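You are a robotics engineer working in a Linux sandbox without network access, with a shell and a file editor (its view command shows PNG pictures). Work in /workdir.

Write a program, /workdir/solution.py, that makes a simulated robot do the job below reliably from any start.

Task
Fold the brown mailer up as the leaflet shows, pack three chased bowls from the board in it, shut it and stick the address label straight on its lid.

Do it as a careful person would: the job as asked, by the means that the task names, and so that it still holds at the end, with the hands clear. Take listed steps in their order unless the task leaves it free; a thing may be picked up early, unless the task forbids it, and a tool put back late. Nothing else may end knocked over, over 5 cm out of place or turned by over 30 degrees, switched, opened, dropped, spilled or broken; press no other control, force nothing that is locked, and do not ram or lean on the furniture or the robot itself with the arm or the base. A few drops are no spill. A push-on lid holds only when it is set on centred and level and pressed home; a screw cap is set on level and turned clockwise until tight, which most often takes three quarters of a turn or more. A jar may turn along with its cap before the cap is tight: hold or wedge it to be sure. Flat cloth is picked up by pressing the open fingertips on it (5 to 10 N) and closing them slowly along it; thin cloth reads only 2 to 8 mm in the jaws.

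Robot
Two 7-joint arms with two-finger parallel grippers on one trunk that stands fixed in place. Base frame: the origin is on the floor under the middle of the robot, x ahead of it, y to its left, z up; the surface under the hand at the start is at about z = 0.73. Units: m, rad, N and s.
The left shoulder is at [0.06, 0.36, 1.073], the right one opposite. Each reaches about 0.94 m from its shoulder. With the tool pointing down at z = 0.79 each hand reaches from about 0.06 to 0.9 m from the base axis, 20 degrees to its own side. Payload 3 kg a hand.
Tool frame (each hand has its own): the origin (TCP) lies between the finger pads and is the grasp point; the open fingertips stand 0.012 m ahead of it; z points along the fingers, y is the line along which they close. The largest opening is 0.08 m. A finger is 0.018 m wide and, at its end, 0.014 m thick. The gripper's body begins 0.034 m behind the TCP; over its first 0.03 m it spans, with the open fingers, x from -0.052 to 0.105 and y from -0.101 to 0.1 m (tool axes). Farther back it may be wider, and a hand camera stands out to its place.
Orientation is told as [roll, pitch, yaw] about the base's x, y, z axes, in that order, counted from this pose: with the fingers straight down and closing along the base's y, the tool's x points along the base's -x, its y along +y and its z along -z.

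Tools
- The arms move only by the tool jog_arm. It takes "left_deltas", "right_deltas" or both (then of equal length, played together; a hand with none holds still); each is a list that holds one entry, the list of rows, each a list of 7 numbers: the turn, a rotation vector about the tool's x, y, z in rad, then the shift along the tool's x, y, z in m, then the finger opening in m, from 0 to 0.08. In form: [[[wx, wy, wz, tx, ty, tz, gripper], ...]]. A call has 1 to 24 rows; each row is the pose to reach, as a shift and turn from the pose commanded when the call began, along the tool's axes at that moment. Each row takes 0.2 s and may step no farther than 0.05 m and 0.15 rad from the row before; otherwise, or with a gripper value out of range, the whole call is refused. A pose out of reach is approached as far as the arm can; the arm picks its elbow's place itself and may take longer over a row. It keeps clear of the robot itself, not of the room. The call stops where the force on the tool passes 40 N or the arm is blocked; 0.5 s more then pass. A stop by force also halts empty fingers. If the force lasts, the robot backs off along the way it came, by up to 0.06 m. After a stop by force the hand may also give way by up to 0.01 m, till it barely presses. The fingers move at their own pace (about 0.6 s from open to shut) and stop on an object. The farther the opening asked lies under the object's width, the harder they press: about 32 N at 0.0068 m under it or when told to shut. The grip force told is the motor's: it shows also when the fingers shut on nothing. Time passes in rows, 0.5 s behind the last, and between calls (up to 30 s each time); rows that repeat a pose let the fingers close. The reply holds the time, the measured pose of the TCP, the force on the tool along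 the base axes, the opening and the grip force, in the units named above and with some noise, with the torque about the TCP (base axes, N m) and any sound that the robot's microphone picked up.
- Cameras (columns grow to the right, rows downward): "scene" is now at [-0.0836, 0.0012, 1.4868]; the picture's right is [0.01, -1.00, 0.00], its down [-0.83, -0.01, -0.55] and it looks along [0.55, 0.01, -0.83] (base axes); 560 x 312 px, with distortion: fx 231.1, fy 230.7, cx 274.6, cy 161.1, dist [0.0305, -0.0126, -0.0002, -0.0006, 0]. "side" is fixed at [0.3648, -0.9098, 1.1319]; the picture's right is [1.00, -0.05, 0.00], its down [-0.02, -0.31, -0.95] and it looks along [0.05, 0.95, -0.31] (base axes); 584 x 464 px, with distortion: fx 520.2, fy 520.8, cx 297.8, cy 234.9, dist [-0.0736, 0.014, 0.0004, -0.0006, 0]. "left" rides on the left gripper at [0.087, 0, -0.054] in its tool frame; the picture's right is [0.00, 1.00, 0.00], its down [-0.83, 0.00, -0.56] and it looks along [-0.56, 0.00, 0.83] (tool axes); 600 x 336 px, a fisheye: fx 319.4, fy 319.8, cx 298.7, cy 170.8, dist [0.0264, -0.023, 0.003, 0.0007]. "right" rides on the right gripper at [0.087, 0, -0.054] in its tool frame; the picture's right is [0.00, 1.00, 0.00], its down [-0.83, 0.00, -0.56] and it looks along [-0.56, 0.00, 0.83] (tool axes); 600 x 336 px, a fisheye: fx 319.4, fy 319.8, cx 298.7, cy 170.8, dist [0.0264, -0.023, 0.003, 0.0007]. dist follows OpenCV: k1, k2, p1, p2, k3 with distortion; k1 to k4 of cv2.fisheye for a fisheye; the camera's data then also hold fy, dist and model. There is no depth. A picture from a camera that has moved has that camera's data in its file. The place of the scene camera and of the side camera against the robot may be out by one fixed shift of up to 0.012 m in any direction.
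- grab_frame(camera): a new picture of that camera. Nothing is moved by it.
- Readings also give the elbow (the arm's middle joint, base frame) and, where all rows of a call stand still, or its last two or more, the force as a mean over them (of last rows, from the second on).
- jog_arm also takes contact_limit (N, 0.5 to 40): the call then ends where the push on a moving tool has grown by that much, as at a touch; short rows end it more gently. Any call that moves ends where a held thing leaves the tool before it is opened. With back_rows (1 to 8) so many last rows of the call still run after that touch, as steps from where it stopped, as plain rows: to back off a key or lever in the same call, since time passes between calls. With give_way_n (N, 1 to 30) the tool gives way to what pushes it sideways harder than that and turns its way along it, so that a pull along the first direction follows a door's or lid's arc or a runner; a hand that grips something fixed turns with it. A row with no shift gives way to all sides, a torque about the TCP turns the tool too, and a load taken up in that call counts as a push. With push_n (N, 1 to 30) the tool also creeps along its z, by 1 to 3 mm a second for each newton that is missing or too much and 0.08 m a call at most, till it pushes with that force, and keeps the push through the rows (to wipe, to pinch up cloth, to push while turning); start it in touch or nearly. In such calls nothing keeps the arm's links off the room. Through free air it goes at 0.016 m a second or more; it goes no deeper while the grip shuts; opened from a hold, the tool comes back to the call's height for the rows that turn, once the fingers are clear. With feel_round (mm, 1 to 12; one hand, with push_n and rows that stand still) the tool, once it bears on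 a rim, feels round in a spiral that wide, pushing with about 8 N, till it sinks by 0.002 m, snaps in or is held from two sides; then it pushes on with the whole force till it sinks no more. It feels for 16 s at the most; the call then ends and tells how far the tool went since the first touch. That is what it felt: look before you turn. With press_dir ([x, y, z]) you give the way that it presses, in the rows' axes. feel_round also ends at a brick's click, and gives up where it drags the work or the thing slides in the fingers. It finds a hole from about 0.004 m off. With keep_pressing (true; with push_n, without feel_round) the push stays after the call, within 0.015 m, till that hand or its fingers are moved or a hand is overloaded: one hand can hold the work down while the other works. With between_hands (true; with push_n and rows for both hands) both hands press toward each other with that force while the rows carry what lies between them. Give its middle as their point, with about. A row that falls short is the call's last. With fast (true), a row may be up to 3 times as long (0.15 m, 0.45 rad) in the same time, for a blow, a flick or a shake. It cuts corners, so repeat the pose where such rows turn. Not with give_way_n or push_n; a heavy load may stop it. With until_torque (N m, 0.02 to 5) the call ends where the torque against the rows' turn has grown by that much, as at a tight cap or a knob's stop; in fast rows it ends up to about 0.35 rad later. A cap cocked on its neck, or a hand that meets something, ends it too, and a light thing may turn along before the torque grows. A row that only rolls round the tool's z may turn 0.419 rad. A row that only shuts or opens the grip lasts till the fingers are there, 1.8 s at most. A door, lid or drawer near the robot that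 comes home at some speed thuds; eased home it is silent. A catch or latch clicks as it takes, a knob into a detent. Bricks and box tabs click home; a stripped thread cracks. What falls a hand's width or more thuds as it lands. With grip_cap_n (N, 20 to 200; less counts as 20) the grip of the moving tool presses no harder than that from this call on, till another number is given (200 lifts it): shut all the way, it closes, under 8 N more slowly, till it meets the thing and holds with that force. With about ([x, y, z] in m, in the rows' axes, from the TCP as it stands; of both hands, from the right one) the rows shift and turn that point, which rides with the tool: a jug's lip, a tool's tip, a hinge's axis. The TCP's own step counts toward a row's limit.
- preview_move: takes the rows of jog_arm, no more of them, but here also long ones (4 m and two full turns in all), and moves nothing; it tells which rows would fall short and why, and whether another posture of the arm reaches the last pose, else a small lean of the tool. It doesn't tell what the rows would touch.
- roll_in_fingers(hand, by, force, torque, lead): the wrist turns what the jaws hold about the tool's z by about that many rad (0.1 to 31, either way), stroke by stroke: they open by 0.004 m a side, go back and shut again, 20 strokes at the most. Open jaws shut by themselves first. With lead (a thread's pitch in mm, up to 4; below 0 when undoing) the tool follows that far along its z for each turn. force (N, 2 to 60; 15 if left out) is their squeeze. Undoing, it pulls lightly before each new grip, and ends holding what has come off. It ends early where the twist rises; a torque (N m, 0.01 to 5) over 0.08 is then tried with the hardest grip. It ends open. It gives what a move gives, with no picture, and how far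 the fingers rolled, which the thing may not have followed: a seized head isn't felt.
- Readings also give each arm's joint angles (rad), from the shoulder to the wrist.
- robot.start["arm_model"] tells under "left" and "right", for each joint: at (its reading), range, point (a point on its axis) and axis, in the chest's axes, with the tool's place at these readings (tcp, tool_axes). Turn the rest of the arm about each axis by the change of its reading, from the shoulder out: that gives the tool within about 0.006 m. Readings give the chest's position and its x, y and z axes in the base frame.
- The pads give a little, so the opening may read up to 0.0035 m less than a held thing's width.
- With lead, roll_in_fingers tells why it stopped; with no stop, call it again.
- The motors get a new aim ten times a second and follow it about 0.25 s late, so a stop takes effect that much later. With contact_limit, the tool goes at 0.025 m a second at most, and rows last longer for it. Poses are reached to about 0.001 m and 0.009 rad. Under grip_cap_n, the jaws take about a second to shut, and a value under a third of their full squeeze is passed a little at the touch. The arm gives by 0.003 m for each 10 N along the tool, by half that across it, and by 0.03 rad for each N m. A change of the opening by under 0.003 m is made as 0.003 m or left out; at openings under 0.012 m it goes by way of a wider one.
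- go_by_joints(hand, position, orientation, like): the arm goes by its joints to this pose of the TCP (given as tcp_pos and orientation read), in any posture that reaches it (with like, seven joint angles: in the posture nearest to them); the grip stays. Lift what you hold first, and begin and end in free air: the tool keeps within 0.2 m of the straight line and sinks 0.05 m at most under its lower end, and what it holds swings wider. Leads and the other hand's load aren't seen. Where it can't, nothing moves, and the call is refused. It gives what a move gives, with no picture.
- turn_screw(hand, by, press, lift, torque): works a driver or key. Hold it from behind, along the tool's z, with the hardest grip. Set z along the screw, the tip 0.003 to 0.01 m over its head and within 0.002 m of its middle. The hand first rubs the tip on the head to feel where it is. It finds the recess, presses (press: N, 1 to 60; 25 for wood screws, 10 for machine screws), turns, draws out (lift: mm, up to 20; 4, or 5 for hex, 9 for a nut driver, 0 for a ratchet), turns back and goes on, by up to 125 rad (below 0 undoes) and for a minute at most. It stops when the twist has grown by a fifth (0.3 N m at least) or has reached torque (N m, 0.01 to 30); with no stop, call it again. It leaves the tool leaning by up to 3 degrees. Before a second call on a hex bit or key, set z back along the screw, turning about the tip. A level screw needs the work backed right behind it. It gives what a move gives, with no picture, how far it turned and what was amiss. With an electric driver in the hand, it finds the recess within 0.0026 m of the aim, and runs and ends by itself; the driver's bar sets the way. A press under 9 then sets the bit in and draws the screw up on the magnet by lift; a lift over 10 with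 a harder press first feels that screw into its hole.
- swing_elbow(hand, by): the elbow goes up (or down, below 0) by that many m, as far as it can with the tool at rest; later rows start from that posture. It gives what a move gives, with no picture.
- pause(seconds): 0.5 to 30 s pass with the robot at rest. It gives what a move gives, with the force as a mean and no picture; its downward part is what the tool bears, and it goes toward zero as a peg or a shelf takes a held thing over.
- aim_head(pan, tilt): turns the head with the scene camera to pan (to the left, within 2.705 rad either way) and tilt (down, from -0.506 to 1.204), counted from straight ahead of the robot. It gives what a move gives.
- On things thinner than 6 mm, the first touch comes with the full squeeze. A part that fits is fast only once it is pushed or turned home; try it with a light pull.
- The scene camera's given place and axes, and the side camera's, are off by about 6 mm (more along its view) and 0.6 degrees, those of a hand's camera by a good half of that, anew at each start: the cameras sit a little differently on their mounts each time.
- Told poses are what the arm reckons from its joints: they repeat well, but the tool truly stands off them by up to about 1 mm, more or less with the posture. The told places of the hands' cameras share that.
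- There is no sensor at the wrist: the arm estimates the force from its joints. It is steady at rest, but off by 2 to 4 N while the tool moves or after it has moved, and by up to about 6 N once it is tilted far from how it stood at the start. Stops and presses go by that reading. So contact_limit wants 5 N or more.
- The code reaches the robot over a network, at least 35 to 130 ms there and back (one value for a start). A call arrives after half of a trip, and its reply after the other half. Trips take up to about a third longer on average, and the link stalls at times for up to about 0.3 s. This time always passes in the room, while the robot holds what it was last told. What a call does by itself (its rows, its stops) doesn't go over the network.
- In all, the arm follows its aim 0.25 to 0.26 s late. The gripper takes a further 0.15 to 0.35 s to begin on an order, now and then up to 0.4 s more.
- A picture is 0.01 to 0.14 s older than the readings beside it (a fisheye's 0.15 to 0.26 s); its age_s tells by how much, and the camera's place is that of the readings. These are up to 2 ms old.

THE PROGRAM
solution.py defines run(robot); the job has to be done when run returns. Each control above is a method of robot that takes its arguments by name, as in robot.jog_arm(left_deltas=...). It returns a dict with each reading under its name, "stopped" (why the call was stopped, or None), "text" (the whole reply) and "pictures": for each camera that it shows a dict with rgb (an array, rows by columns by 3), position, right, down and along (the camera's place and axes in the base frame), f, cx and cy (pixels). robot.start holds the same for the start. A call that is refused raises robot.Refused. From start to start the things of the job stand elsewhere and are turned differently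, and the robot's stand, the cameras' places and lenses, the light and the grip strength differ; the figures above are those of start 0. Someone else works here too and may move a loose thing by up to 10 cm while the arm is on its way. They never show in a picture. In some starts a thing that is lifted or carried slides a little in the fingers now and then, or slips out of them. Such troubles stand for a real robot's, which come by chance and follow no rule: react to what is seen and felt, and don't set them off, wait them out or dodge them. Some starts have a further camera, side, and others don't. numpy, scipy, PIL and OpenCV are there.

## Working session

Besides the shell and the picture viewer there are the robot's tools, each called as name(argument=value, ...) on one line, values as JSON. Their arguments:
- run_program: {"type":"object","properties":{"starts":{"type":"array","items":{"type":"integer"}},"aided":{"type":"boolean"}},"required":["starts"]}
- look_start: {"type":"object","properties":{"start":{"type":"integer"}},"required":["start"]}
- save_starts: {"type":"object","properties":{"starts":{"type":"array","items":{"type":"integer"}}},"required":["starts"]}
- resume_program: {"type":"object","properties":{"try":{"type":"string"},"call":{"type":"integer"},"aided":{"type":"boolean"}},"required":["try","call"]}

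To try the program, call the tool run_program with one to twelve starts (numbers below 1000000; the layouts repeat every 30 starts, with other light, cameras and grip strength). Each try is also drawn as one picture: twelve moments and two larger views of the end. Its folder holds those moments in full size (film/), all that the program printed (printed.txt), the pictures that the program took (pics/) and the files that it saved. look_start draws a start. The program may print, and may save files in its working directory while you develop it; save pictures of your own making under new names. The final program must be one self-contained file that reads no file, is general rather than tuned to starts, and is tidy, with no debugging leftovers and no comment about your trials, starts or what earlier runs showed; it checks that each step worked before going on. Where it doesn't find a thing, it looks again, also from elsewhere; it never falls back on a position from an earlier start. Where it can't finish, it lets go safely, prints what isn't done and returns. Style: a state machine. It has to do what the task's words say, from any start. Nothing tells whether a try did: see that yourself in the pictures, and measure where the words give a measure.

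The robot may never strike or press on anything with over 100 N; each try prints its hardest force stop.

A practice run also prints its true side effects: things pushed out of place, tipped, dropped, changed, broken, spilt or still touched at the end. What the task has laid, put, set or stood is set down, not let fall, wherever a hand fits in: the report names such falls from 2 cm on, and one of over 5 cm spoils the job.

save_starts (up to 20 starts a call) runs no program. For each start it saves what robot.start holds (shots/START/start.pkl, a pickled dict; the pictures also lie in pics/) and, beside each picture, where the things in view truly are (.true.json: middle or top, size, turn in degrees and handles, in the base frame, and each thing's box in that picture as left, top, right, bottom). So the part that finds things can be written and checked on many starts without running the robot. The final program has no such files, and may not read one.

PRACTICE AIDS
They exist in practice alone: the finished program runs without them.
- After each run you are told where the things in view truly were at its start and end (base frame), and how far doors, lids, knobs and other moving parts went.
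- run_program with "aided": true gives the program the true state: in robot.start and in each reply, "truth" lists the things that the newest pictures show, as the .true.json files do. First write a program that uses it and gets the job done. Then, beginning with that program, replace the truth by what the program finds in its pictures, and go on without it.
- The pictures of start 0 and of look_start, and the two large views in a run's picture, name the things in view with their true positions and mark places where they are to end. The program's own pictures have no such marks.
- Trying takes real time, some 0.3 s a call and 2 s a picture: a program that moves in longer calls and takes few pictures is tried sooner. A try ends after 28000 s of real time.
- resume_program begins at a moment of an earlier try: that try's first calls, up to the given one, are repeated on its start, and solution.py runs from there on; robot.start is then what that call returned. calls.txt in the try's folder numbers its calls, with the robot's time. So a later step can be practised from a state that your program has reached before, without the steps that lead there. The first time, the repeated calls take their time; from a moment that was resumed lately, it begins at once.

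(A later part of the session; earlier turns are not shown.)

View /workdir/v/m.png

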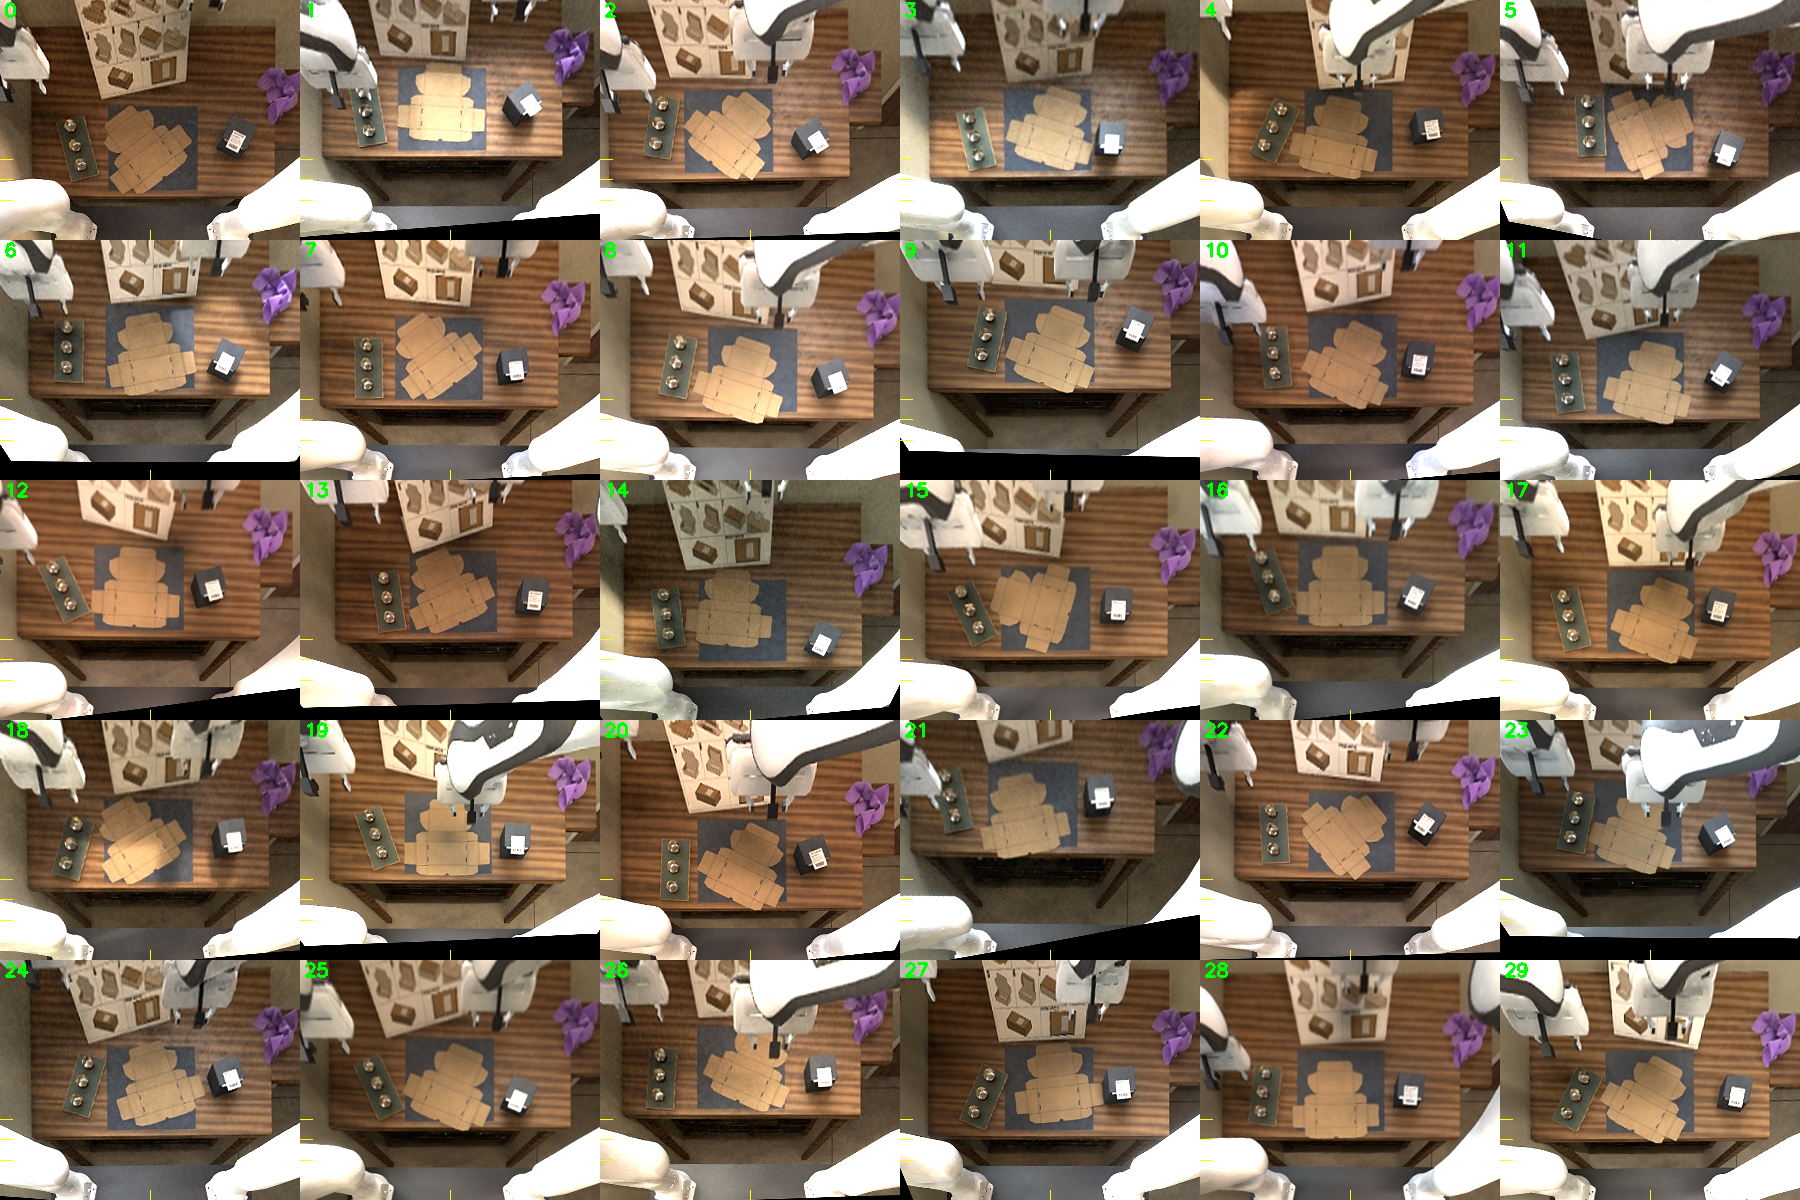

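```bash
cd /workdir; ls; ls src dev; wc -l src/* dev/*.py; cat src/a_geo.py
```

```text
cam.py
dev
geo.py
pics
runs
shots
solution.py
src
start0
v
dev:
chk.py
dev.py
e1.py
e10.py
e11.py
e12.py
e13.py
e14.py
e15.py
e16.py
e17.py
e18.py
e19.py
e2.py
e3.py
e4.py
e5.py
e6.py
e7.py
e8.py
e9.py
fake.py
k2.py
kin.py
lg.py
lib0.py
mk
o1.py
opt.py
opt_ear.py
steps.py
t1.py
t2.py

src:
a_geo.py
b_arms.py
  162 src/a_geo.py
  183 src/b_arms.py
   53 dev/chk.py
   73 dev/dev.py
   27 dev/e1.py
   20 dev/e10.py
   34 dev/e11.py
   29 dev/e12.py
   32 dev/e13.py
   32 dev/e14.py
   23 dev/e15.py
    7 dev/e16.py
    9 dev/e17.py
    2 dev/e18.py
    7 dev/e19.py
   18 dev/e2.py
   23 dev/e3.py
   37 dev/e4.py
   37 dev/e5.py
   44 dev/e6.py
   32 dev/e7.py
   23 dev/e8.py
   22 dev/e9.py
   27 dev/fake.py
   27 dev/k2.py
   29 dev/kin.py
    7 dev/lg.py
   97 dev/lib0.py
   25 dev/o1.py
   27 dev/opt.py
   30 dev/opt_ear.py
  242 dev/steps.py
    7 dev/t1.py
   13 dev/t2.py
 1460 total
"""Folds a roll-end mailer, packs three bowls in it, shuts it and labels it.

Lengths are in mm and angles in degrees, except where the robot's own calls are made.
The mailer's frame has its origin on the table under the middle of the base, X toward
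the right side wall, Y toward the lid and Z up.
"""
import re

import cv2
import numpy as np
from scipy import ndimage, optimize
from scipy.spatial.transform import Rotation

LEFT, RIGHT = -1, 1
HAND = {LEFT: "left", RIGHT: "right"}
EX, EY, EZ = np.eye(3)


def vec(*values):
    return np.array(values, float)


def sin(angle):
    return np.sin(np.radians(angle))


def cos(angle):
    return np.cos(np.radians(angle))


def turn(axis, angle):
    return Rotation.from_rotvec(np.radians(angle) * np.asarray(axis, float)).as_matrix()


def wrap(angle):
    return (angle + 180) % 360 - 180


def steps(first, last, size):
    """Evenly spaced values after `first` up to `last`, at most `size` apart."""
    return np.linspace(first, last, int(np.ceil(abs(last - first) / size - 1e-9)) + 1)[1:]


class Pose:
    """A rigid placement; `a @ b` chains two, `a(points)` places points."""

    def __init__(self, p=(0, 0, 0), R=np.eye(3)):
        self.p, self.R = np.array(p, float), R

    def __matmul__(self, other):
        return Pose(self(other.p), self.R @ other.R)

    def __call__(self, points):
        return np.asarray(points, float) @ self.R.T + self.p

    def inverse(self):
        return Pose(-self.R.T @ self.p, self.R.T)

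    def shifted(self, *shift):
        return Pose(self.p + shift, self.R)


def hinge(point, axis, angle):
    R = turn(axis, angle)
    return Pose(point - R @ np.asarray(point, float), R)


# ---------------------------------------------------------------- the hand

TIP = 11.7                      # how far the fingertips stand ahead of the TCP
DOWN = np.diag([1.0, -1.0, -1.0])


def attitude(side, heading, lean=0.0, toward=0.0):
    """Axes of a hand that points down with its camera toward `heading` and whose wrist
    then leans toward `toward`. Headings count from outward (0) to backward (90)."""
    if side == LEFT:
        heading, toward = 180 - heading, 180 - toward
    return turn((-sin(toward), cos(toward), 0), lean) @ turn(EZ, heading) @ DOWN


def place(point, R, on_tool=(0, 0, TIP)):
    """The tool pose with axes R that brings the tool's point `on_tool` to `point`."""
    return Pose(np.asarray(point, float) - R @ np.asarray(on_tool, float), R)


def hand_boxes(opening):
    """The gripper as boxes (low corner, high corner) in its tool frame, fingertips first."""
    half = opening / 2
    boxes = []
    for reach, top, end in ((14, -9, TIP), (19, -19, -9), (26, -34, -19)):
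        boxes += [((-9, half, top), (9, half + reach, end)), ((-9, -half - reach, top), (9, -half, end))]
    boxes += [((-20, -102, -70), (20, 102, -34)), ((-26, -102, -108), (26, 102, -70)),
              ((-52, -16, -80), (-20, 16, -36)), ((20, -7, -85), (80, 7, -58)),
              ((70, -20, -85), (108, 20, -41)), ((-42, -42, -270), (42, 42, -108))]
    return np.array(boxes, float)


# ---------------------------------------------------------------- the blank

CARD = 3.0
MID = CARD / 2                  # the creases lie in the middle of the card
HALF_DEPTH, HALF_WIDTH = 59.0, 103.2
FRONT_HEIGHT, WALL_HEIGHT = 52.5, 53.2
WALL_TOP, INNER_HEIGHT = 6.7, 51.4
LID_DEPTH, TUCK_DEPTH = 114.4, 47.4
EAR_X, WING_X, WING_DEPTH = 100.0, 92.0, 44.0
LID_Y = HALF_DEPTH + WALL_HEIGHT
TUCK_Y = LID_Y + LID_DEPTH


def blank():
    """Panels of the flat blank: name -> (parent, point on its crease, crease axis, outline)."""
    def mirrored(half):
        return half + [(-x, y) for x, y in half[::-1]]

    def arc(x, y, radius, first, last, count):
        return [(x + radius * cos(a), y + radius * sin(a)) for a in np.linspace(first, last, count)]

    edge, end = -HALF_DEPTH - FRONT_HEIGHT, TUCK_Y + TUCK_DEPTH
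    panels = {
        "base": (None, (0, 0), EX, mirrored([(HALF_WIDTH, -HALF_DEPTH), (HALF_WIDTH, HALF_DEPTH)])),
        "front": ("base", (0, -HALF_DEPTH), -EX,
                  mirrored(arc(0, edge, 10, 80, 0, 5) + [(EAR_X, edge), (EAR_X, -HALF_DEPTH)])),
        "back": ("base", (0, HALF_DEPTH), EX, mirrored([(EAR_X, HALF_DEPTH), (EAR_X, LID_Y)])),
        "lid": ("back", (0, LID_Y), EX, mirrored([(WING_X, LID_Y), (WING_X, TUCK_Y)])),
        "tuck": ("lid", (0, TUCK_Y), EX, mirrored([(88, TUCK_Y)] + arc(68, end - 20, 20, 0, 90, 6))),
    }
    top_x = HALF_WIDTH + WALL_HEIGHT
    inner_x = top_x + WALL_TOP
    end_x = inner_x + INNER_HEIGHT
    ear = [(EAR_X, 62), (155, 62), (155, 95), (132, 109), (EAR_X, 110)]
    wing = [(WING_X, 114), (107, 120), (120, 131), (130, 146), (136, 164), (136, 204), (WING_X, 220)]
    inner = [(inner_x, -56.5), (end_x, -53.5), (end_x, -42), (end_x + 3, -42), (end_x + 3, -20), (end_x, -20)]
    inner += [(x, -y) for x, y in inner[::-1]]
    for side, name in HAND.items():
        def add(part, parent, x, outline):
            panels[f"{name} {part}"] = (parent, (side * x, 0), -side * EY, [(side * u, v) for u, v in outline])

        add("front ear", "front", EAR_X, [(x, -y) for x, y in ear])
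        add("back ear", "back", EAR_X, ear)
        add("wing", "lid", WING_X, wing)
        add("outer", "base", HALF_WIDTH, [(HALF_WIDTH, -60.5), (top_x, -60.5), (top_x, 60.5), (HALF_WIDTH, 60.5)])
        add("top", f"{name} outer", top_x, [(top_x, -58), (inner_x, -58), (inner_x, 58), (top_x, 58)])
        add("inner", f"{name} top", inner_x, inner)
    return {name: (parent, vec(*point, MID), axis, np.array([(x, y, MID) for x, y in outline]))
            for name, (parent, point, axis, outline) in panels.items()}


PANELS = blank()


def fold(angles):
    """For each panel, the pose that takes it from the flat blank to these crease angles."""
    poses = {}
    for name, (parent, point, axis, _) in PANELS.items():
        poses[name] = poses[parent] @ hinge(point, axis, angles.get(name, 0.0)) if parent else Pose()
    return poses


def part(side, name):
    return f"{HAND[side]} {name}"
```

```bash
cd /workdir; cat src/b_arms.py
```

```text
# ---------------------------------------------------------------- the arms

TABLE = Pose((0, 0, 730), turn(EZ, -90))    # the working frame, as the robot's base sees it
TO_TABLE = TABLE.inverse()
UPSIDE_DOWN = np.diag([-1.0, 1.0, -1.0])    # the tool's axes where its orientation reads zero
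ELBOW = 3
ROW_SHIFT, ROW_TURN, ROWS = 48.0, 8.4, 24
GENTLE = 3.0                    # mm a row for coming into touch
OVERLOAD, SLIPPED = "passed its limit", "left the tool"
MID_HEADING = -52.0             # the middle of the wrist's range


class Failed(Exception):
    """A step did not work out."""


def lean_and_heading(side, R):
    """Splits a hand's axes into a lean (rotation vector) and a heading within the wrist's range."""
    axis = np.cross(EZ, -R[:, 2])
    size = np.linalg.norm(axis)
    lean = axis * np.arctan2(size, -R[2, 2]) / max(size, 1e-9)
    camera = Rotation.from_rotvec(-lean).apply(R[:, 0])
    heading = np.degrees(np.arctan2(camera[1], side * camera[0]))
    return lean, MID_HEADING + wrap(heading - MID_HEADING)


def between(side, a, b, shares):
    """Poses on the way from a to b that keep the wrist within its range."""
    (lean_a, heading_a), (lean_b, heading_b) = lean_and_heading(side, a.R), lean_and_heading(side, b.R)
    return [Pose(a.p + s * (b.p - a.p),
                 Rotation.from_rotvec(lean_a + s * (lean_b - lean_a)).as_matrix()
                 @ attitude(side, heading_a + s * (heading_b - heading_a))) for s in shares]


def turn_size(a, b):
    return np.degrees(Rotation.from_matrix(a.R.T @ b.R).magnitude())


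class Hand:
    """What one hand was last told (aim, opening) and what it last reported."""

    def __init__(self, side, start):
        self.side, self.name = side, HAND[side]
        self.model = {key: np.array(value) for key, value in start["arm_model"][self.name].items()
                      if key in ("at", "range", "point", "axis", "tcp", "tool_axes")}
        self.chest = TO_TABLE @ Pose(1000 * np.array(start["chest position"]))
        self.limits = self.model["range"].T + [[0.1], [-0.1]]
        self.read(start)
        self.aim, self.opening = self.pose, min(self.width, 80.0)

    def read(self, reply):
        R = Rotation.from_euler("xyz", reply[f"{self.name}_orientation"]).as_matrix() @ UPSIDE_DOWN
        self.pose = TO_TABLE @ Pose(1000 * np.array(reply[f"{self.name}_tcp_pos"]), R)
        self.force = TO_TABLE.R @ reply[f"{self.name}_contact_force"]
        self.width = 1000 * reply[f"{self.name}_gripper_width"]
        self.joints = np.array(reply[f"{self.name}_joint angles"])

    def linkage(self, joints):
        """The joints' places and axes, and the tool's pose, at these joint angles."""
        pose, points, axes = self.chest, [], []
        for point, axis, angle in zip(1000 * self.model["point"], self.model["axis"], joints - self.model["at"]):
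            points.append(pose(point))
            axes.append(pose.R @ axis)
            pose = pose @ hinge(point, axis / np.linalg.norm(axis), np.degrees(angle))
        return np.array(points), np.array(axes), pose @ Pose(1000 * self.model["tcp"], self.model["tool_axes"].T)

    def row(self, pose, opening):
        step = self.aim.inverse() @ pose
        return [*map(float, Rotation.from_matrix(step.R).as_rotvec()), *map(float, step.p / 1000), opening / 1000]


class Arms:
    """Moves the hands along lists of poses; a number in such a list sets the finger opening."""

    def __init__(self, robot):
        self.robot = robot
        self.hands = {side: Hand(side, robot.start) for side in HAND}
        self.reply = robot.start

    def __getitem__(self, side):
        return self.hands[side]

    def read(self, reply):
        self.reply = reply
        for hand in self.hands.values():
            hand.read(reply)
        return reply

    def rows(self, paths, pace):
        """Cuts the paths into rows; the hands pass their n-th poses together."""
        legs = {}
        for side, path in paths.items():
            pose, opening, legs[side] = self[side].aim, self[side].opening, []
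            for item in path:
                if isinstance(item, Pose):
                    legs[side].append((pose, item, opening))
                    pose = item
                else:
                    opening = float(item)
            if not path or not isinstance(path[-1], Pose):
                legs[side].append((pose, pose, opening))
        rows = {side: [] for side in paths}
        for n in range(max(map(len, legs.values()))):
            now = {side: leg[n] if n < len(leg) else (leg[-1][1], *leg[-1][1:]) for side, leg in legs.items()}
            count = 1
            for side, (a, b, _) in now.items():
                way = between(side, a, b, np.linspace(0, 1, 9))
                turned = 8 * max(map(turn_size, way, way[1:]))
                count = max(count, np.linalg.norm(b.p - a.p) / pace, turned / ROW_TURN)
            for side, (a, b, opening) in now.items():
                rows[side] += [(pose, opening) for pose in between(side, a, b, steps(0, 1, 1 / count))]
        return rows

    def jog(self, rows, **options):
        """One call of the robot; tells how many rows it played, and why if not all."""
        deltas = {f"{HAND[side]}_deltas": [[self[side].row(*row) for row in rows[side]]] for side in rows}
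        reply = self.read(self.robot.jog_arm(**deltas, **options))
        short = re.search("out of reach.*", reply["text"])
        trouble = reply["stopped"] or (short and short[0])
        for side in rows:
            self[side].aim, self[side].opening = rows[side][-1]
        if not trouble:
            return ROWS, None
        for side in HAND if OVERLOAD in trouble else rows:
            self[side].aim = self[side].pose
        row = re.search(r"row (\d+)", trouble)
        return int(row[1]) - 1 if row else 0, trouble

    def work(self, paths, pace=10.0, carrying=False, **options):
        """Plays the paths at `pace` mm a row at most. The hands may be in touch with something.
        A stop by a jolt, or by card that yields in the fingers, is taken up again."""
        rows, setbacks = self.rows(paths, pace), 0
        resting = {side: [self[side].aim] for side in HAND if side not in paths}
        while any(rows.values()):
            played, trouble = self.jog({side: rows[side][:ROWS] for side in rows}, **options)
            rows = {side: rows[side][max(played - bool(trouble), 0):] for side in rows}
            if trouble:
                setbacks += 1
                if setbacks > 3 or not (OVERLOAD in trouble or (SLIPPED in trouble and not carrying)):
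                    raise Failed(trouble)
                if resting and OVERLOAD in trouble:
                    self.jog(self.first_rows(resting))
                again = self.first_rows({side: [rows[side][0][1], rows[side][0][0]] for side in rows}, whole=True)
                rows = {side: again[side] + rows[side][1:] for side in rows}

    def first_rows(self, paths, whole=False):
        return {side: rows if whole else rows[:ROWS] for side, rows in self.rows(paths, GENTLE).items()}

    def go(self, paths, pace=ROW_SHIFT, **options):
        """A move that ends in free air, where the readings tell what the aims truly are."""
        self.work(paths, pace, **options)
        for side in paths:
            self[side].aim = self[side].pose

    def ease(self, *sides):
        """Takes the pressure off hands that press on something, without letting them slide."""
        self.work({side: [self[side].pose, self[side].pose.shifted(0, 0, 4)] for side in sides}, GENTLE)

    def set_elbow(self, side, outward):
        """Swings the elbow to `outward` mm from the robot's middle; the hand must be well clear."""
        hand = self[side]
        if abs(hand.linkage(hand.joints)[0][ELBOW][0] - side * outward) < 30:
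            return

        def misfit(joints):
            points, _, tool = hand.linkage(joints)
            twist = Rotation.from_matrix(tool.R @ hand.aim.R.T).as_rotvec()
            return [*(tool.p - hand.aim.p), *(300 * twist), 0.05 * (points[ELBOW][0] - side * outward)]

        like = optimize.least_squares(misfit, np.clip(hand.joints, *hand.limits), bounds=hand.limits).x
        pose = TABLE @ hand.aim
        orientation = Rotation.from_matrix(pose.R @ UPSIDE_DOWN).as_euler("xyz")
        self.read(self.robot.go_by_joints(hand=hand.name, position=(pose.p / 1000).tolist(),
                                          orientation=orientation.tolist(), like=like.tolist()))
        hand.aim = hand.pose

    def grip(self, side, opening, **options):
        self.work({side: [opening]}, **options)

    def wait(self, seconds):
        self.read(self.robot.pause(seconds=seconds))
```

```bash
cd /workdir; cat dev/steps.py; cat dev/e15.py; cat dev/mk
```

```text
def home(side,z=230): return place((side*300,430,z),attitude(side,-90))
def wall_point(name,x,r,angle,out=MID):
    """point on the outer face of the front/back wall, r from its crease"""
    s=-1 if name=='front' else 1
    return vec(x,s*(HALF_DEPTH+r*cos(angle)+out*sin(angle)),MID+r*sin(angle)-out*cos(angle))
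def drag(a,dy):
    B=a.box; R=attitude(RIGHT,0)
    a.go({LEFT:[0,home(LEFT)],RIGHT:[0,B@place((0,40,150),R),B@place((0,40,12),R)]})
    a.work({RIGHT:[B@place((0,40,-2),R)]},3); a.work({RIGHT:[B@place((0,40+dy,-2),R)]},8); a.ease(RIGHT); a.go({RIGHT:[B@place((0,40+dy,30),R)]})
    a.see('',('right',))
def front_pose(t,gap=-4.0):
    """finger at the front wall: first its flank lifts the edge, then its tip pushes the face"""
    R=table_att(LEFT,[(0,-90,10,-90),(15,-90,19,-90),(40,-90,26,-80),(80,-90,28,-62),(125,-90,26,-58),(150,-90,19,-85)],t)
    if t<62:
        depth=np.interp(t,(25,62),(11,6))
        return place(wall_point('front',-28,FRONT_HEIGHT+gap*np.interp(t,(35,62),(1,0.25)),t),R,(-9,0,TIP-depth))
    return place(wall_point('front',-28,np.interp(t,(100,160),(45.5,37)),t),R,(-9,0,TIP))
def front(a,top=163,log=()):
    B=a.box; Rr=attitude(RIGHT,90,17,90); at=lambda t,*k: B@front_pose(t,*k); H=lambda z: B@place((40,4,z),Rr)
    s=at(0,8)
    a.go({RIGHT:[50,H(60),H(16)],LEFT:[s.shifted(0,0,110),s.shifted(0,0,40)]}); a.wait(0.5)
    a.work({RIGHT:[H(-2)]},3); a.go({LEFT:[s]},20)
    a.work({LEFT:[at(0)]},2); last=0
    for t in list(log)+[132]:
        if log: a.sh(f'{last}',LEFT,RIGHT); a.see('',('left',))
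        a.work({LEFT:[at(u) for u in steps(last,t,5)]},6); last=t
    a.sh('132',LEFT,RIGHT); a.ease(RIGHT); a.go({RIGHT:[H(12),H(30).shifted(20,25,0),H(90).shifted(70,50,0)]},20); a.see('',('left',))
    a.work({LEFT:[at(u) for u in steps(last,top,5)]},4)
    a.sh('top',LEFT); a.wait(6); a.see('',('left',))
    a.go({LEFT:[at(145),at(145).shifted(0,-5,20),at(145).shifted(0,-15,50),at(145).shifted(0,-15,110)]},12); a.see('front',('left',))
def pinch_pose(side,x,angle,lean,r=38):
    """tool pose (mailer frame) that holds the front wall at this crease angle"""
    R=attitude(side,0,lean,0)
    return hinge(vec(0,-HALF_DEPTH,MID),-EX,angle-90)@Pose((x,-HALF_DEPTH,MID+r),R)
def pinch(a,side,x,lean,w=30):
    B=a.box; f=a.ang['front']; P=B@pinch_pose(side,x,f,lean)
    a.go({side:[w,P@Pose((0,0,-60)),P]},25); a.grip(side,0); pass
def planw(a,top=60):
    B=a.box; f=a.ang['front']
    Rr=attitude(RIGHT,90,15,45)
    a.go({RIGHT:[B@place((70,100,100),Rr)]})
    pinch(a,LEFT,-70,15)
    a.go({RIGHT:[B@place((70,100,14),Rr)]}); a.work({RIGHT:[B@place((70,100,-2),Rr)]},3); pass
    def at(t): return B@hinge(vec(0,HALF_DEPTH,MID),-EX,t)@pinch_pose(LEFT,-70,f-min(t,10),15)
    a.work({LEFT:[at(t) for t in steps(0,top,4)]}); a.wait(3); pass
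    a.work({LEFT:[at(t) for t in steps(top,top/2,5)]}); a.ease(RIGHT); a.go({RIGHT:[B@place((80,110,40),Rr),B@place((200,110,200),attitude(RIGHT,0))]},25)
    a.work({LEFT:[at(t) for t in steps(top/2,0,5)]})
    a.work({LEFT:[30]}); a.go({LEFT:[at(0)@Pose((0,0,-70))]}); a.see('w2')
def back1(a,top=100):
    B=a.box; b=a.ang['back']
    H=attitude(LEFT,-90,8,-90)
    R=attitude(RIGHT,-180,45,0)
    def at(t): return B@place(wall_point('back',68,186,t,np.interp(t,(20,90),(38,16))),R)
    s=at(b-3)
    a.go({LEFT:[70,B@place((-30,-22,70),H),B@place((-30,-22,14),H)],RIGHT:[0,s.shifted(90,0,120)]})
    a.work({LEFT:[B@place((-30,-22,-3),H)]},3); pass
    a.go({RIGHT:[s.shifted(50,0,50),s]},25)
    a.work({RIGHT:[at(t) for t in steps(b,top,6)]},20); a.wait(3); pass
    a.work({RIGHT:[at(t) for t in steps(top,40,8)]},25)
    a.ease(LEFT); a.go({LEFT:[B@place((-30,-22,80),H)],RIGHT:[at(40).shifted(50,0,50)]},25); a.see('b1r')
def back2(a,top=158):
    B=a.box; b=a.ang['back']
    H=attitude(LEFT,0)
    tip=(9,0,TIP)
    def at(t,r=198): return B@place(wall_point('back',-10,r,t),attitude(RIGHT,-90,np.interp(t,(90,130,150),(0,25,18)),90),tip)
    s=B@place(wall_point('back',-10,215,b)+vec(0,10,-22),attitude(RIGHT,-90),tip)
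    a.go({LEFT:[B@place((-198,0,110),H),70,B@place((-198,0,14),H)],RIGHT:[s.shifted(150,0,50),s.shifted(120,0,0),s]})
    a.work({LEFT:[B@place((-198,0,-4),H)]},3); pass
    a.work({RIGHT:[at(t) for t in steps(b,132,5)]},20); pass
    a.work({RIGHT:[at(132,60),at(134,46)]},12); pass
    a.work({RIGHT:[at(t,46) for t in steps(134,top,5)]},4); a.wait(6); pass
    a.work({RIGHT:[at(132,46),at(130,198)]+[at(t) for t in steps(130,78,8)]},20); a.ease(LEFT); a.go({RIGHT:[at(78).shifted(0,10,60)],LEFT:[B@place((-198,0,110),H)]}); a.see('b')
def support(R,direction,boxes):
    """how far the boxes reach from the fingertip centre along `direction`"""
    d=R.T@direction
    return max((np.where(d>0,hi,lo)-(0,0,TIP))@d for lo,hi in boxes)
def against(point,normal,R,opening=0):
    """tool pose whose closed fingertips touch the plane through `point` from the side `normal`"""
    return place(point+normal*support(R,-normal,hand_boxes(opening)[:2]),R)
def table_att(side,rows,t):
    rows=np.array(rows,float); lx=rows[:,2]*cos(rows[:,3]); ly=rows[:,2]*sin(rows[:,3])
    h,x,y=[np.interp(t,rows[:,0],c) for c in (rows[:,1],lx,ly)]
    return attitude(side,h,np.hypot(x,y),np.degrees(np.arctan2(y,x)))
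def pad_against(point,normal,R,w):
    k=1 if R[:,1]@normal>0 else -1
    d=R.T@-normal
    return place(point+normal*(9*abs(d[0])-20*min(d[2],0)),R,(0,k*w/2,TIP))
def ear_w(t): return float(np.interp(t,(100,136),(80,52)))
def ear_pose(a,side,wall,t,rows):
    nm=part(side,wall+' ear'); F=fold({**a.ang,nm:t})[nm]; R=table_att(side,rows,t)
    if wall=='back': return a.box@pad_against(F((side*np.interp(t,(40,136),(145,150)),81,0)),-F.R[:,2],R,ear_w(t))
    return a.box@against(F((side*143,-79,0)),-F.R[:,2],R)
def report(a,T,w,ang,skip=()):
    return worst(hcard(T,w,{**a.ang,**ang},a.box,skip),2)
BE=[(-24,8,18,-5),(0,0,18,0),(15,-20,18,-15),(30,-40,18,-20),(45,-50,18,-20),(80,-60,18,-20),(100,-80,22,-30),(115,-90,24,-40),(135,-90,24,-50),(145,-90,23,-65)]
FE=[(-40,-150,15,-90),(50,-150,15,-90),(80,-135,15,-90),(110,-120,15,-90),(130,-105,12,-30),(150,-105,15,30)]
def hold(a,side,x=66):
    q=lambda: print('   q',a.reply[HAND[side]+'_joint angles'])
    a.go({side:[30,(a.box@pinch_pose(side,side*x,a.ang['front'],22))@Pose((0,30*side,-150))]}); q(); a.spread(side); q()
    pinch(a,side,side*x,22); q()
    a.work({side:[a[side].aim.shifted(0,0,-6)]},2); pass
def ears(a,side):
    a.ang.setdefault('back',87)
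    def stroke(wall,rows,t0,t1,t2,inn,out):
        at=lambda t: ear_pose(a,side,wall,t,rows)
        way=lambda ts: [i for t in ts for i in ([ear_w(t)] if wall=='back' else [])+[at(t)]]
        s=at(t0)
        a.go({side:[80 if wall=='back' else 0]+[s.shifted(*(a.box.R@(vec(side,1,1)*v))) for v in inn]+[s]},40)
        a.work({side:way(steps(t0,t1,10))},10); a.wait(3); 
        a.work({side:way(steps(t1,t2,12))},14); s=at(t2)
        a.go({side:[s.shifted(*(a.box.R@(vec(side,1,1)*v))) for v in out]},30); a.see('',(HAND[side],))
    stroke('back',BE,-23,136,66,[(50,-5,120),(18,0,50)],[(20,-10,70)])
    stroke('front',FE,-45,145,72,[(0,0,70)],[(0,0,70)])
def side_point(side,angles,d,out=0.0):
    """point of the side chain's outer face, d from its first crease"""
    x=HALF_WIDTH+d; nm=part(side,'outer' if d<=WALL_HEIGHT else 'inner')
    F=fold(dict(zip([part(side,n) for n in ('outer','top','inner')],angles)))[nm]
    return F((side*x,-5,-out)),-F.R[:,2]
def persist(a,paths,pace,**kw): a.work(paths,pace,**kw)
def raise_side(a,side,lift=48):
    B=a.box; H=a[-side].aim; S=vec(side,1,1)
    s=B@place(S*(218,-3,15),attitude(side,-180,20,0))
    a.go({side:[0,s.shifted(*(S*(25,0,110))),s.shifted(*(S*(12,0,40)))]})
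    a.work({-side:[H.shifted(0,0,lift)]},6)
    a.go({side:[s.shifted(*(S*(12,0,0))),s]},15)
    att=lambda t: attitude(side,-180,np.interp(t,(20,40,60),(22,30,36)),np.interp(t,(30,60),(0,-35)))
    y=lambda t: np.interp(t,(25,55),(0,-15))
    def at1(t):
        p,n=side_point(side,(t,0,0),111.3)
        return B@place(p+vec(0,y(t),-20),att(t))
    a.work({-side:[H],side:[at1(20)]},4); pass
    def at2(t):
        p,n=side_point(side,(t,0,0),96)
        return B@against(p+vec(0,y(t),0),n,att(t))
    a.work({side:[at1(t) for t in steps(20,50,6)]+[at2(t) for t in steps(50,92,6)]},10); a.wait(2)
    a.go({side:[at2(t) for t in steps(92,50,10)]+[at1(38),at1(38).shifted(side*22,0,50)]},20); a.see('raised',(HAND[side],))
def inner_pose(a,side,x,z,w): return a.box@place((side*(x+w/2),-5,z),attitude(side,-90))   # x: pad of the inner finger
def chain_pose(a,side,t,w):
    p,_=side_point(side,(t,0,0),111.3)
    return inner_pose(a,side,side*p[0]+14,p[2]-17,w)
def tuck_pose(side,t):
    return hinge(vec(0,HALF_DEPTH,MID),EX,t-90)@Pose((side*35,HALF_DEPTH,MID+203),attitude(side,0,15,0))
def hold_lid(a,side):
    a.work({side:[a[side].aim.shifted(0,0,5)]},2); a.grip(side,30); a.go({side:[a[side].aim@Pose((0,0,-60))]}); a.see('',(HAND[side],'scene'))
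    B=a.box; b=a.ang['back']+1; P=B@tuck_pose(side,b); U=P@Pose((0,0,-45))
    a.go({side:[70,Pose((a[side].aim.p[0],a[side].aim.p[1],U.p[2]),a[side].aim.R),U,P]},30); a.grip(side,0)
    a.work({side:[(B@tuck_pose(side,t)).shifted(0,0,-4) for t in [b]+list(steps(b,93,3))]},4); a.see('lid',(HAND[-side],'scene'))
def roll(a,side):
    w=56; inner=lambda x,z,w: inner_pose(a,side,x,z,w)
    c=chain_pose(a,side,38,w); a.go({side:[w,c.shifted(0,0,50),c]})
    def at3(t):
        p,n=side_point(side,(90,t,0),WALL_HEIGHT+np.interp(t,(0,90),(40,46)))
        return inner(side*p[0]+14,p[2],w)
    a.work({side:[chain_pose(a,side,t,w) for t in steps(38,90,6)]+[at3(t) for t in steps(0,92,8)]},8); a.wait(2); a.see('over',(HAND[side],))
    a.work({side:[inner(64,42,w)]},4)
    persist(a,{side:[42,inner(63,40,42),inner(63,13,42)]},4); a.see('deep',(HAND[side],))
    for w in (30,20,12):
        persist(a,{side:[w,inner(105-w,13,w)]},3); a.wait(0.5)
    a.see('',(HAND[side],))
    persist(a,{side:[inner(94,2,12)]},3); persist(a,{side:[0]},3); a.wait(1); a.see('',(HAND[side],))
    persist(a,{side:[inner(94,13,12)]},3); persist(a,{side:[26]},3); a.go({side:[inner(94,72,12)]},20); a.see('',(HAND[side],))
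    top=lambda z: a.box@place((side*99.5,-5,z),attitude(side,-90))
    a.go({side:[0,top(68)]}); a.wait(0.5); a.work({side:[top(56)]},4); a.work({side:[top(44)]},2); a.sh('press',side); a.wait(1)
    a.go({side:[top(100)]},20); a.see('rolled',(HAND[side],'scene'))
def release(a,side,w=30):
    a.work({side:[a[side].aim.shifted(0,0,5)]},2); a.grip(side,w); a.go({side:[a[side].aim@Pose((0,0,-70))]})
def shift(a,side,dx):
    H=a[side].aim
    a.work({side:[H.shifted(0,0,7),H.shifted(dx,0,7),H.shifted(dx,0,0)]},15); a.box=a.box.shifted(dx,0,0)
def trace(tag,items,skip=()):
    best={}
    for k,(T,w,ang) in items:
        for n,(d,b) in hcard(T,w,ang,skip=skip).items():
            if d<best.get(n,(9e9,))[0]: best[n]=(d,b,k)
    print(tag,' '.join(f'{n}:{b}={d:.0f}@{k:.0f}' for n,(d,b,k) in sorted(best.items(),key=lambda t:t[1][0])[:4]))

def bowls_truth(a,r):
    return [TO_TABLE(1000*np.array(t['centre'])) for t in r['truth'] if t['name']=='chased bowl']
def pack(a):
    R=attitude(LEFT,-90); k=0
    while k<3:
        (x,y),push=[((34,-2),(50,24)),((-34,-2),(-50,24)),((0,-16),None)][k]
        a.go({LEFT:[80,place((a[LEFT].aim.p[0],a[LEFT].aim.p[1],130),R),a.box@place((-230,-20,130),R),place((-330,a.box.p[1]+140,220),R)]})
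        bs=[b for c in ('left','scene') for b in bowls_truth(a,a.robot.grab_frame(camera=c)) if abs(a.box.inverse()(b)[0])>110]; p=min(bs,key=lambda b:b[1]); z0=p[2]
        at=lambda z: place((p[0],p[1],z),R); to=lambda x,y,z: a.box@place((x,y,z),R)
        a.go({LEFT:[80,at(110),at(60)]}); a.see('bowl',('left',)); a.go({LEFT:[at(z0)]},20); a.grip(LEFT,0)
        y0=a.box((0,y,0))[1]
        try: a.work({LEFT:[at(82),place((p[0],y0,82),R),to(x,y,82),to(x,y,22)]},35,carrying=True)
        except Failed as t: print('slip',t); a.wait(2); continue
        a.work({LEFT:[to(x,y,13)]},3); k+=1
        a.grip(LEFT,62); a.go({LEFT:[to(x,y,45)]},20)
        if push:
            a.go({LEFT:[24,to(x,y,46),to(x,y-40,45),to(x,y-40,14)]},15); a.work({LEFT:[to(x,y-30,14),to(push[0],push[1]-33,14)]},6); a.go({LEFT:[to(push[0],push[1]-40,14)]},6)
        a.go({LEFT:[to(x,-20,110)]})
    a.go({LEFT:[to(-230,-20,130)]}); a.see('packed',('left','scene'))
BOXED={'front':90,'back':90,**{part(s,n):90 for s in HAND for n in ('front ear','back ear','outer','top','inner')}}
def wall_pose(side,z=32): return place((side*99.8,-42,z),attitude(side,-90))
def hold_wall(a,side):
    B=a.box; a.go({side:[40,B@wall_pose(side,110),B@wall_pose(side)]}); a.grip(side,0); a.work({side:[B@wall_pose(side,28)]},2)
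def tuck_grip(side,t):
    return fold({**BOXED,'tuck':t})['tuck']@hinge(vec(0,TUCK_Y,MID),-EX,90)@Pose((side*40,TUCK_Y,MID+30),attitude(side,0))
def tuck_push(side,t,w=30):
    F=fold({**BOXED,'tuck':t})['tuck']
    u=np.interp(t,(85,95,125),(40,26,33)); back=np.interp(t,(85,95),(14,0))
    return place(F((side*40,TUCK_Y+u,0))+vec(0,back+w/2,0),attitude(side,0))
def tuck(a,side,top=62):
    B=a.box; P=B@tuck_grip(side,0)
    a.go({side:[40,P.shifted(0,0,60),P]}); a.grip(side,0)
    a.work({side:[B@tuck_grip(side,t) for t in steps(0,top,4)]}); a.wait(3)
    a.work({side:[B@tuck_grip(side,t) for t in steps(top,top/2,6)]}); persist(a,{side:[30]},3); a.go({side:[B@tuck_grip(side,top/2)@Pose((0,0,-45))]})
    s=B@tuck_push(side,18)
    a.go({side:[s.shifted(0,0,35),s]})
    a.work({side:[B@tuck_push(side,t) for t in steps(18,70,6)]},6)
    a.work({side:[B@tuck_push(side,t) for t in steps(70,135,6)]},6); pass
    N=B@place((side*40,57,146),attitude(side,0))
    persist(a,{side:[0,N]},2); a.wait(1); a.sh('nut',side); a.see('nut',('scene',)); a.wait(5)
    persist(a,{side:[80,N.shifted(0,-12,0)]},3); a.go({side:[N.shifted(0,-14,80)]},20); a.see('tuck',('scene',))
def wing_pose(side,t,h=42,u=33):
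    nm=part(side,'wing'); F=fold({**BOXED,nm:t})[nm]
    R=attitude(side,-180,62,np.interp(t,(0,90,150),(10,0,-22)))
    return against(F((side*(WING_X+u),LID_Y+h,0)),-F.R[:,2],R)
def wing(a,side,top=164):
    B=a.box; s=B@wing_pose(side,-12); S=lambda *v: B.R@(vec(side,1,1)*v)
    a.go({side:[0,s.shifted(*S(70,-20,110)),s.shifted(*S(40,0,20)),s]})
    a.work({side:[B@wing_pose(side,t) for t in steps(-12,40,8)]},8)
    a.work({side:[B@wing_pose(side,t) for t in steps(40,top,8)]},8); a.sh('wing',side); a.see('wing',('scene',)); a.wait(6)
    a.work({side:[B@wing_pose(side,t) for t in steps(top,80,12)]},12); a.go({side:[(B@wing_pose(side,80)).shifted(*S(50,-20,30))]}); a.see('',('scene',))

def shut_pose(side,t):
    p=fold({**BOXED,'lid':t})['lid']((0,TUCK_Y,MID))
    press=np.interp(t,(0,15,30),(3.5,3.5,0))
    return place(p+vec(0,np.interp(t,(30,90),(0,5)),MID+0.5-press),attitude(side,0))
def shut(a,side):
    B=a.box; s=B@shut_pose(side,0)
    a.go({side:[0,s.shifted(0,0,70),s.shifted(0,0,12)]}); a.work({side:[s]},3); a.sh('on',side)
    last=0
    for t in (20,40,60,68,76,88):
        a.work({side:[B@shut_pose(side,u) for u in steps(last,t,3)]},6); last=t; a.sh(f's{t}',side); a.see(f's{t}',('scene',))
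    P=B@shut_pose(side,90)
    a.work({side:[P.shifted(0,0,-7)]},2); a.wait(1); a.sh('home',side); a.see('home',('scene',))
    a.go({side:[P.shifted(0,0,15)]},3); a.wait(2); a.see('',('scene',)); a.go({side:[P.shifted(0,0,100),home(side)]}); a.see('shut',('scene',HAND[side]))
PRESET={"front":90,"back":22}
def run(robot):
    a=DArms(robot); bowls=sorted(bowls_truth(a,robot.start),key=lambda p:p[1])
    drag(a,-48); front(a,167); planw(a); back1(a); back2(a); a.ang['back']=86
    a.go({LEFT:[0,a.box@place((-220,0,160),attitude(LEFT,-150))],RIGHT:[a.box@place((90,-60,260),attitude(RIGHT,0))]}); a.see('',('right','scene'))
    hold(a,RIGHT,80); ears(a,LEFT); raise_side(a,LEFT); a.ang['back']=81; hold_lid(a,RIGHT); roll(a,LEFT)
    release(a,RIGHT); a.ang['back']=90
    a.go({RIGHT:[0,a.box@place((220,0,260),attitude(RIGHT,-90))],LEFT:[a.box@place((-120,-60,150),attitude(LEFT,0))]}); a.see('',('left','scene'))
    hold(a,LEFT,72); shift(a,LEFT,-100); a.go({RIGHT:[a.box@place((220,0,160),attitude(RIGHT,-150))]}); a.see('',('right','scene'))
    ears(a,RIGHT); raise_side(a,RIGHT,36); roll(a,RIGHT)
    release(a,LEFT); a.go({LEFT:[home(LEFT)]}); a.see('',('right','scene'))
    R=attitude(RIGHT,-90); B=a.box
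    a.go({RIGHT:[40,B@place((100,-20,110),R),B@place((100,-20,30),R)]}); a.grip(RIGHT,0)
    N=Pose((0,515,0)); a.work({RIGHT:[N@place((100,-20,31),R)]},15); a.grip(RIGHT,40); a.go({RIGHT:[N@place((100,-20,110),R),home(RIGHT)]})
    a.see('',('scene',)); a.brief=True; pack(a)
    a.go({LEFT:[a.box@place((-200,-60,260),attitude(LEFT,-45))]})
    hold_wall(a,RIGHT); tuck(a,LEFT)
    a.go({LEFT:[a.box@place((-200,0,260),attitude(LEFT,-90))]})
    wing(a,LEFT)
    a.go({LEFT:[a.box@place((-200,-42,200),attitude(LEFT,-90))]}); release(a,RIGHT,40); a.go({RIGHT:[a.box@place((260,-42,180),attitude(RIGHT,-90))]}); a.see('',('left','scene'))
    hold_wall(a,LEFT); wing(a,RIGHT)
    a.go({RIGHT:[a.box@place((230,-42,230),attitude(RIGHT,-90))]}); release(a,LEFT,40); a.go({LEFT:[home(LEFT)]}); a.go({RIGHT:[a.box@place((100,0,240),attitude(RIGHT,-45))]}); a.see('ready',('left','right','scene'))
    shut(a,RIGHT)
#!/bin/bash
cd /workdir; cat src/a_geo.py src/b_arms.py dev/chk.py dev/dev.py $(for f in "$@"; do echo dev/$f; done) > solution.py; python3 -c "import ast;ast.parse(open('solution.py').read())"
```

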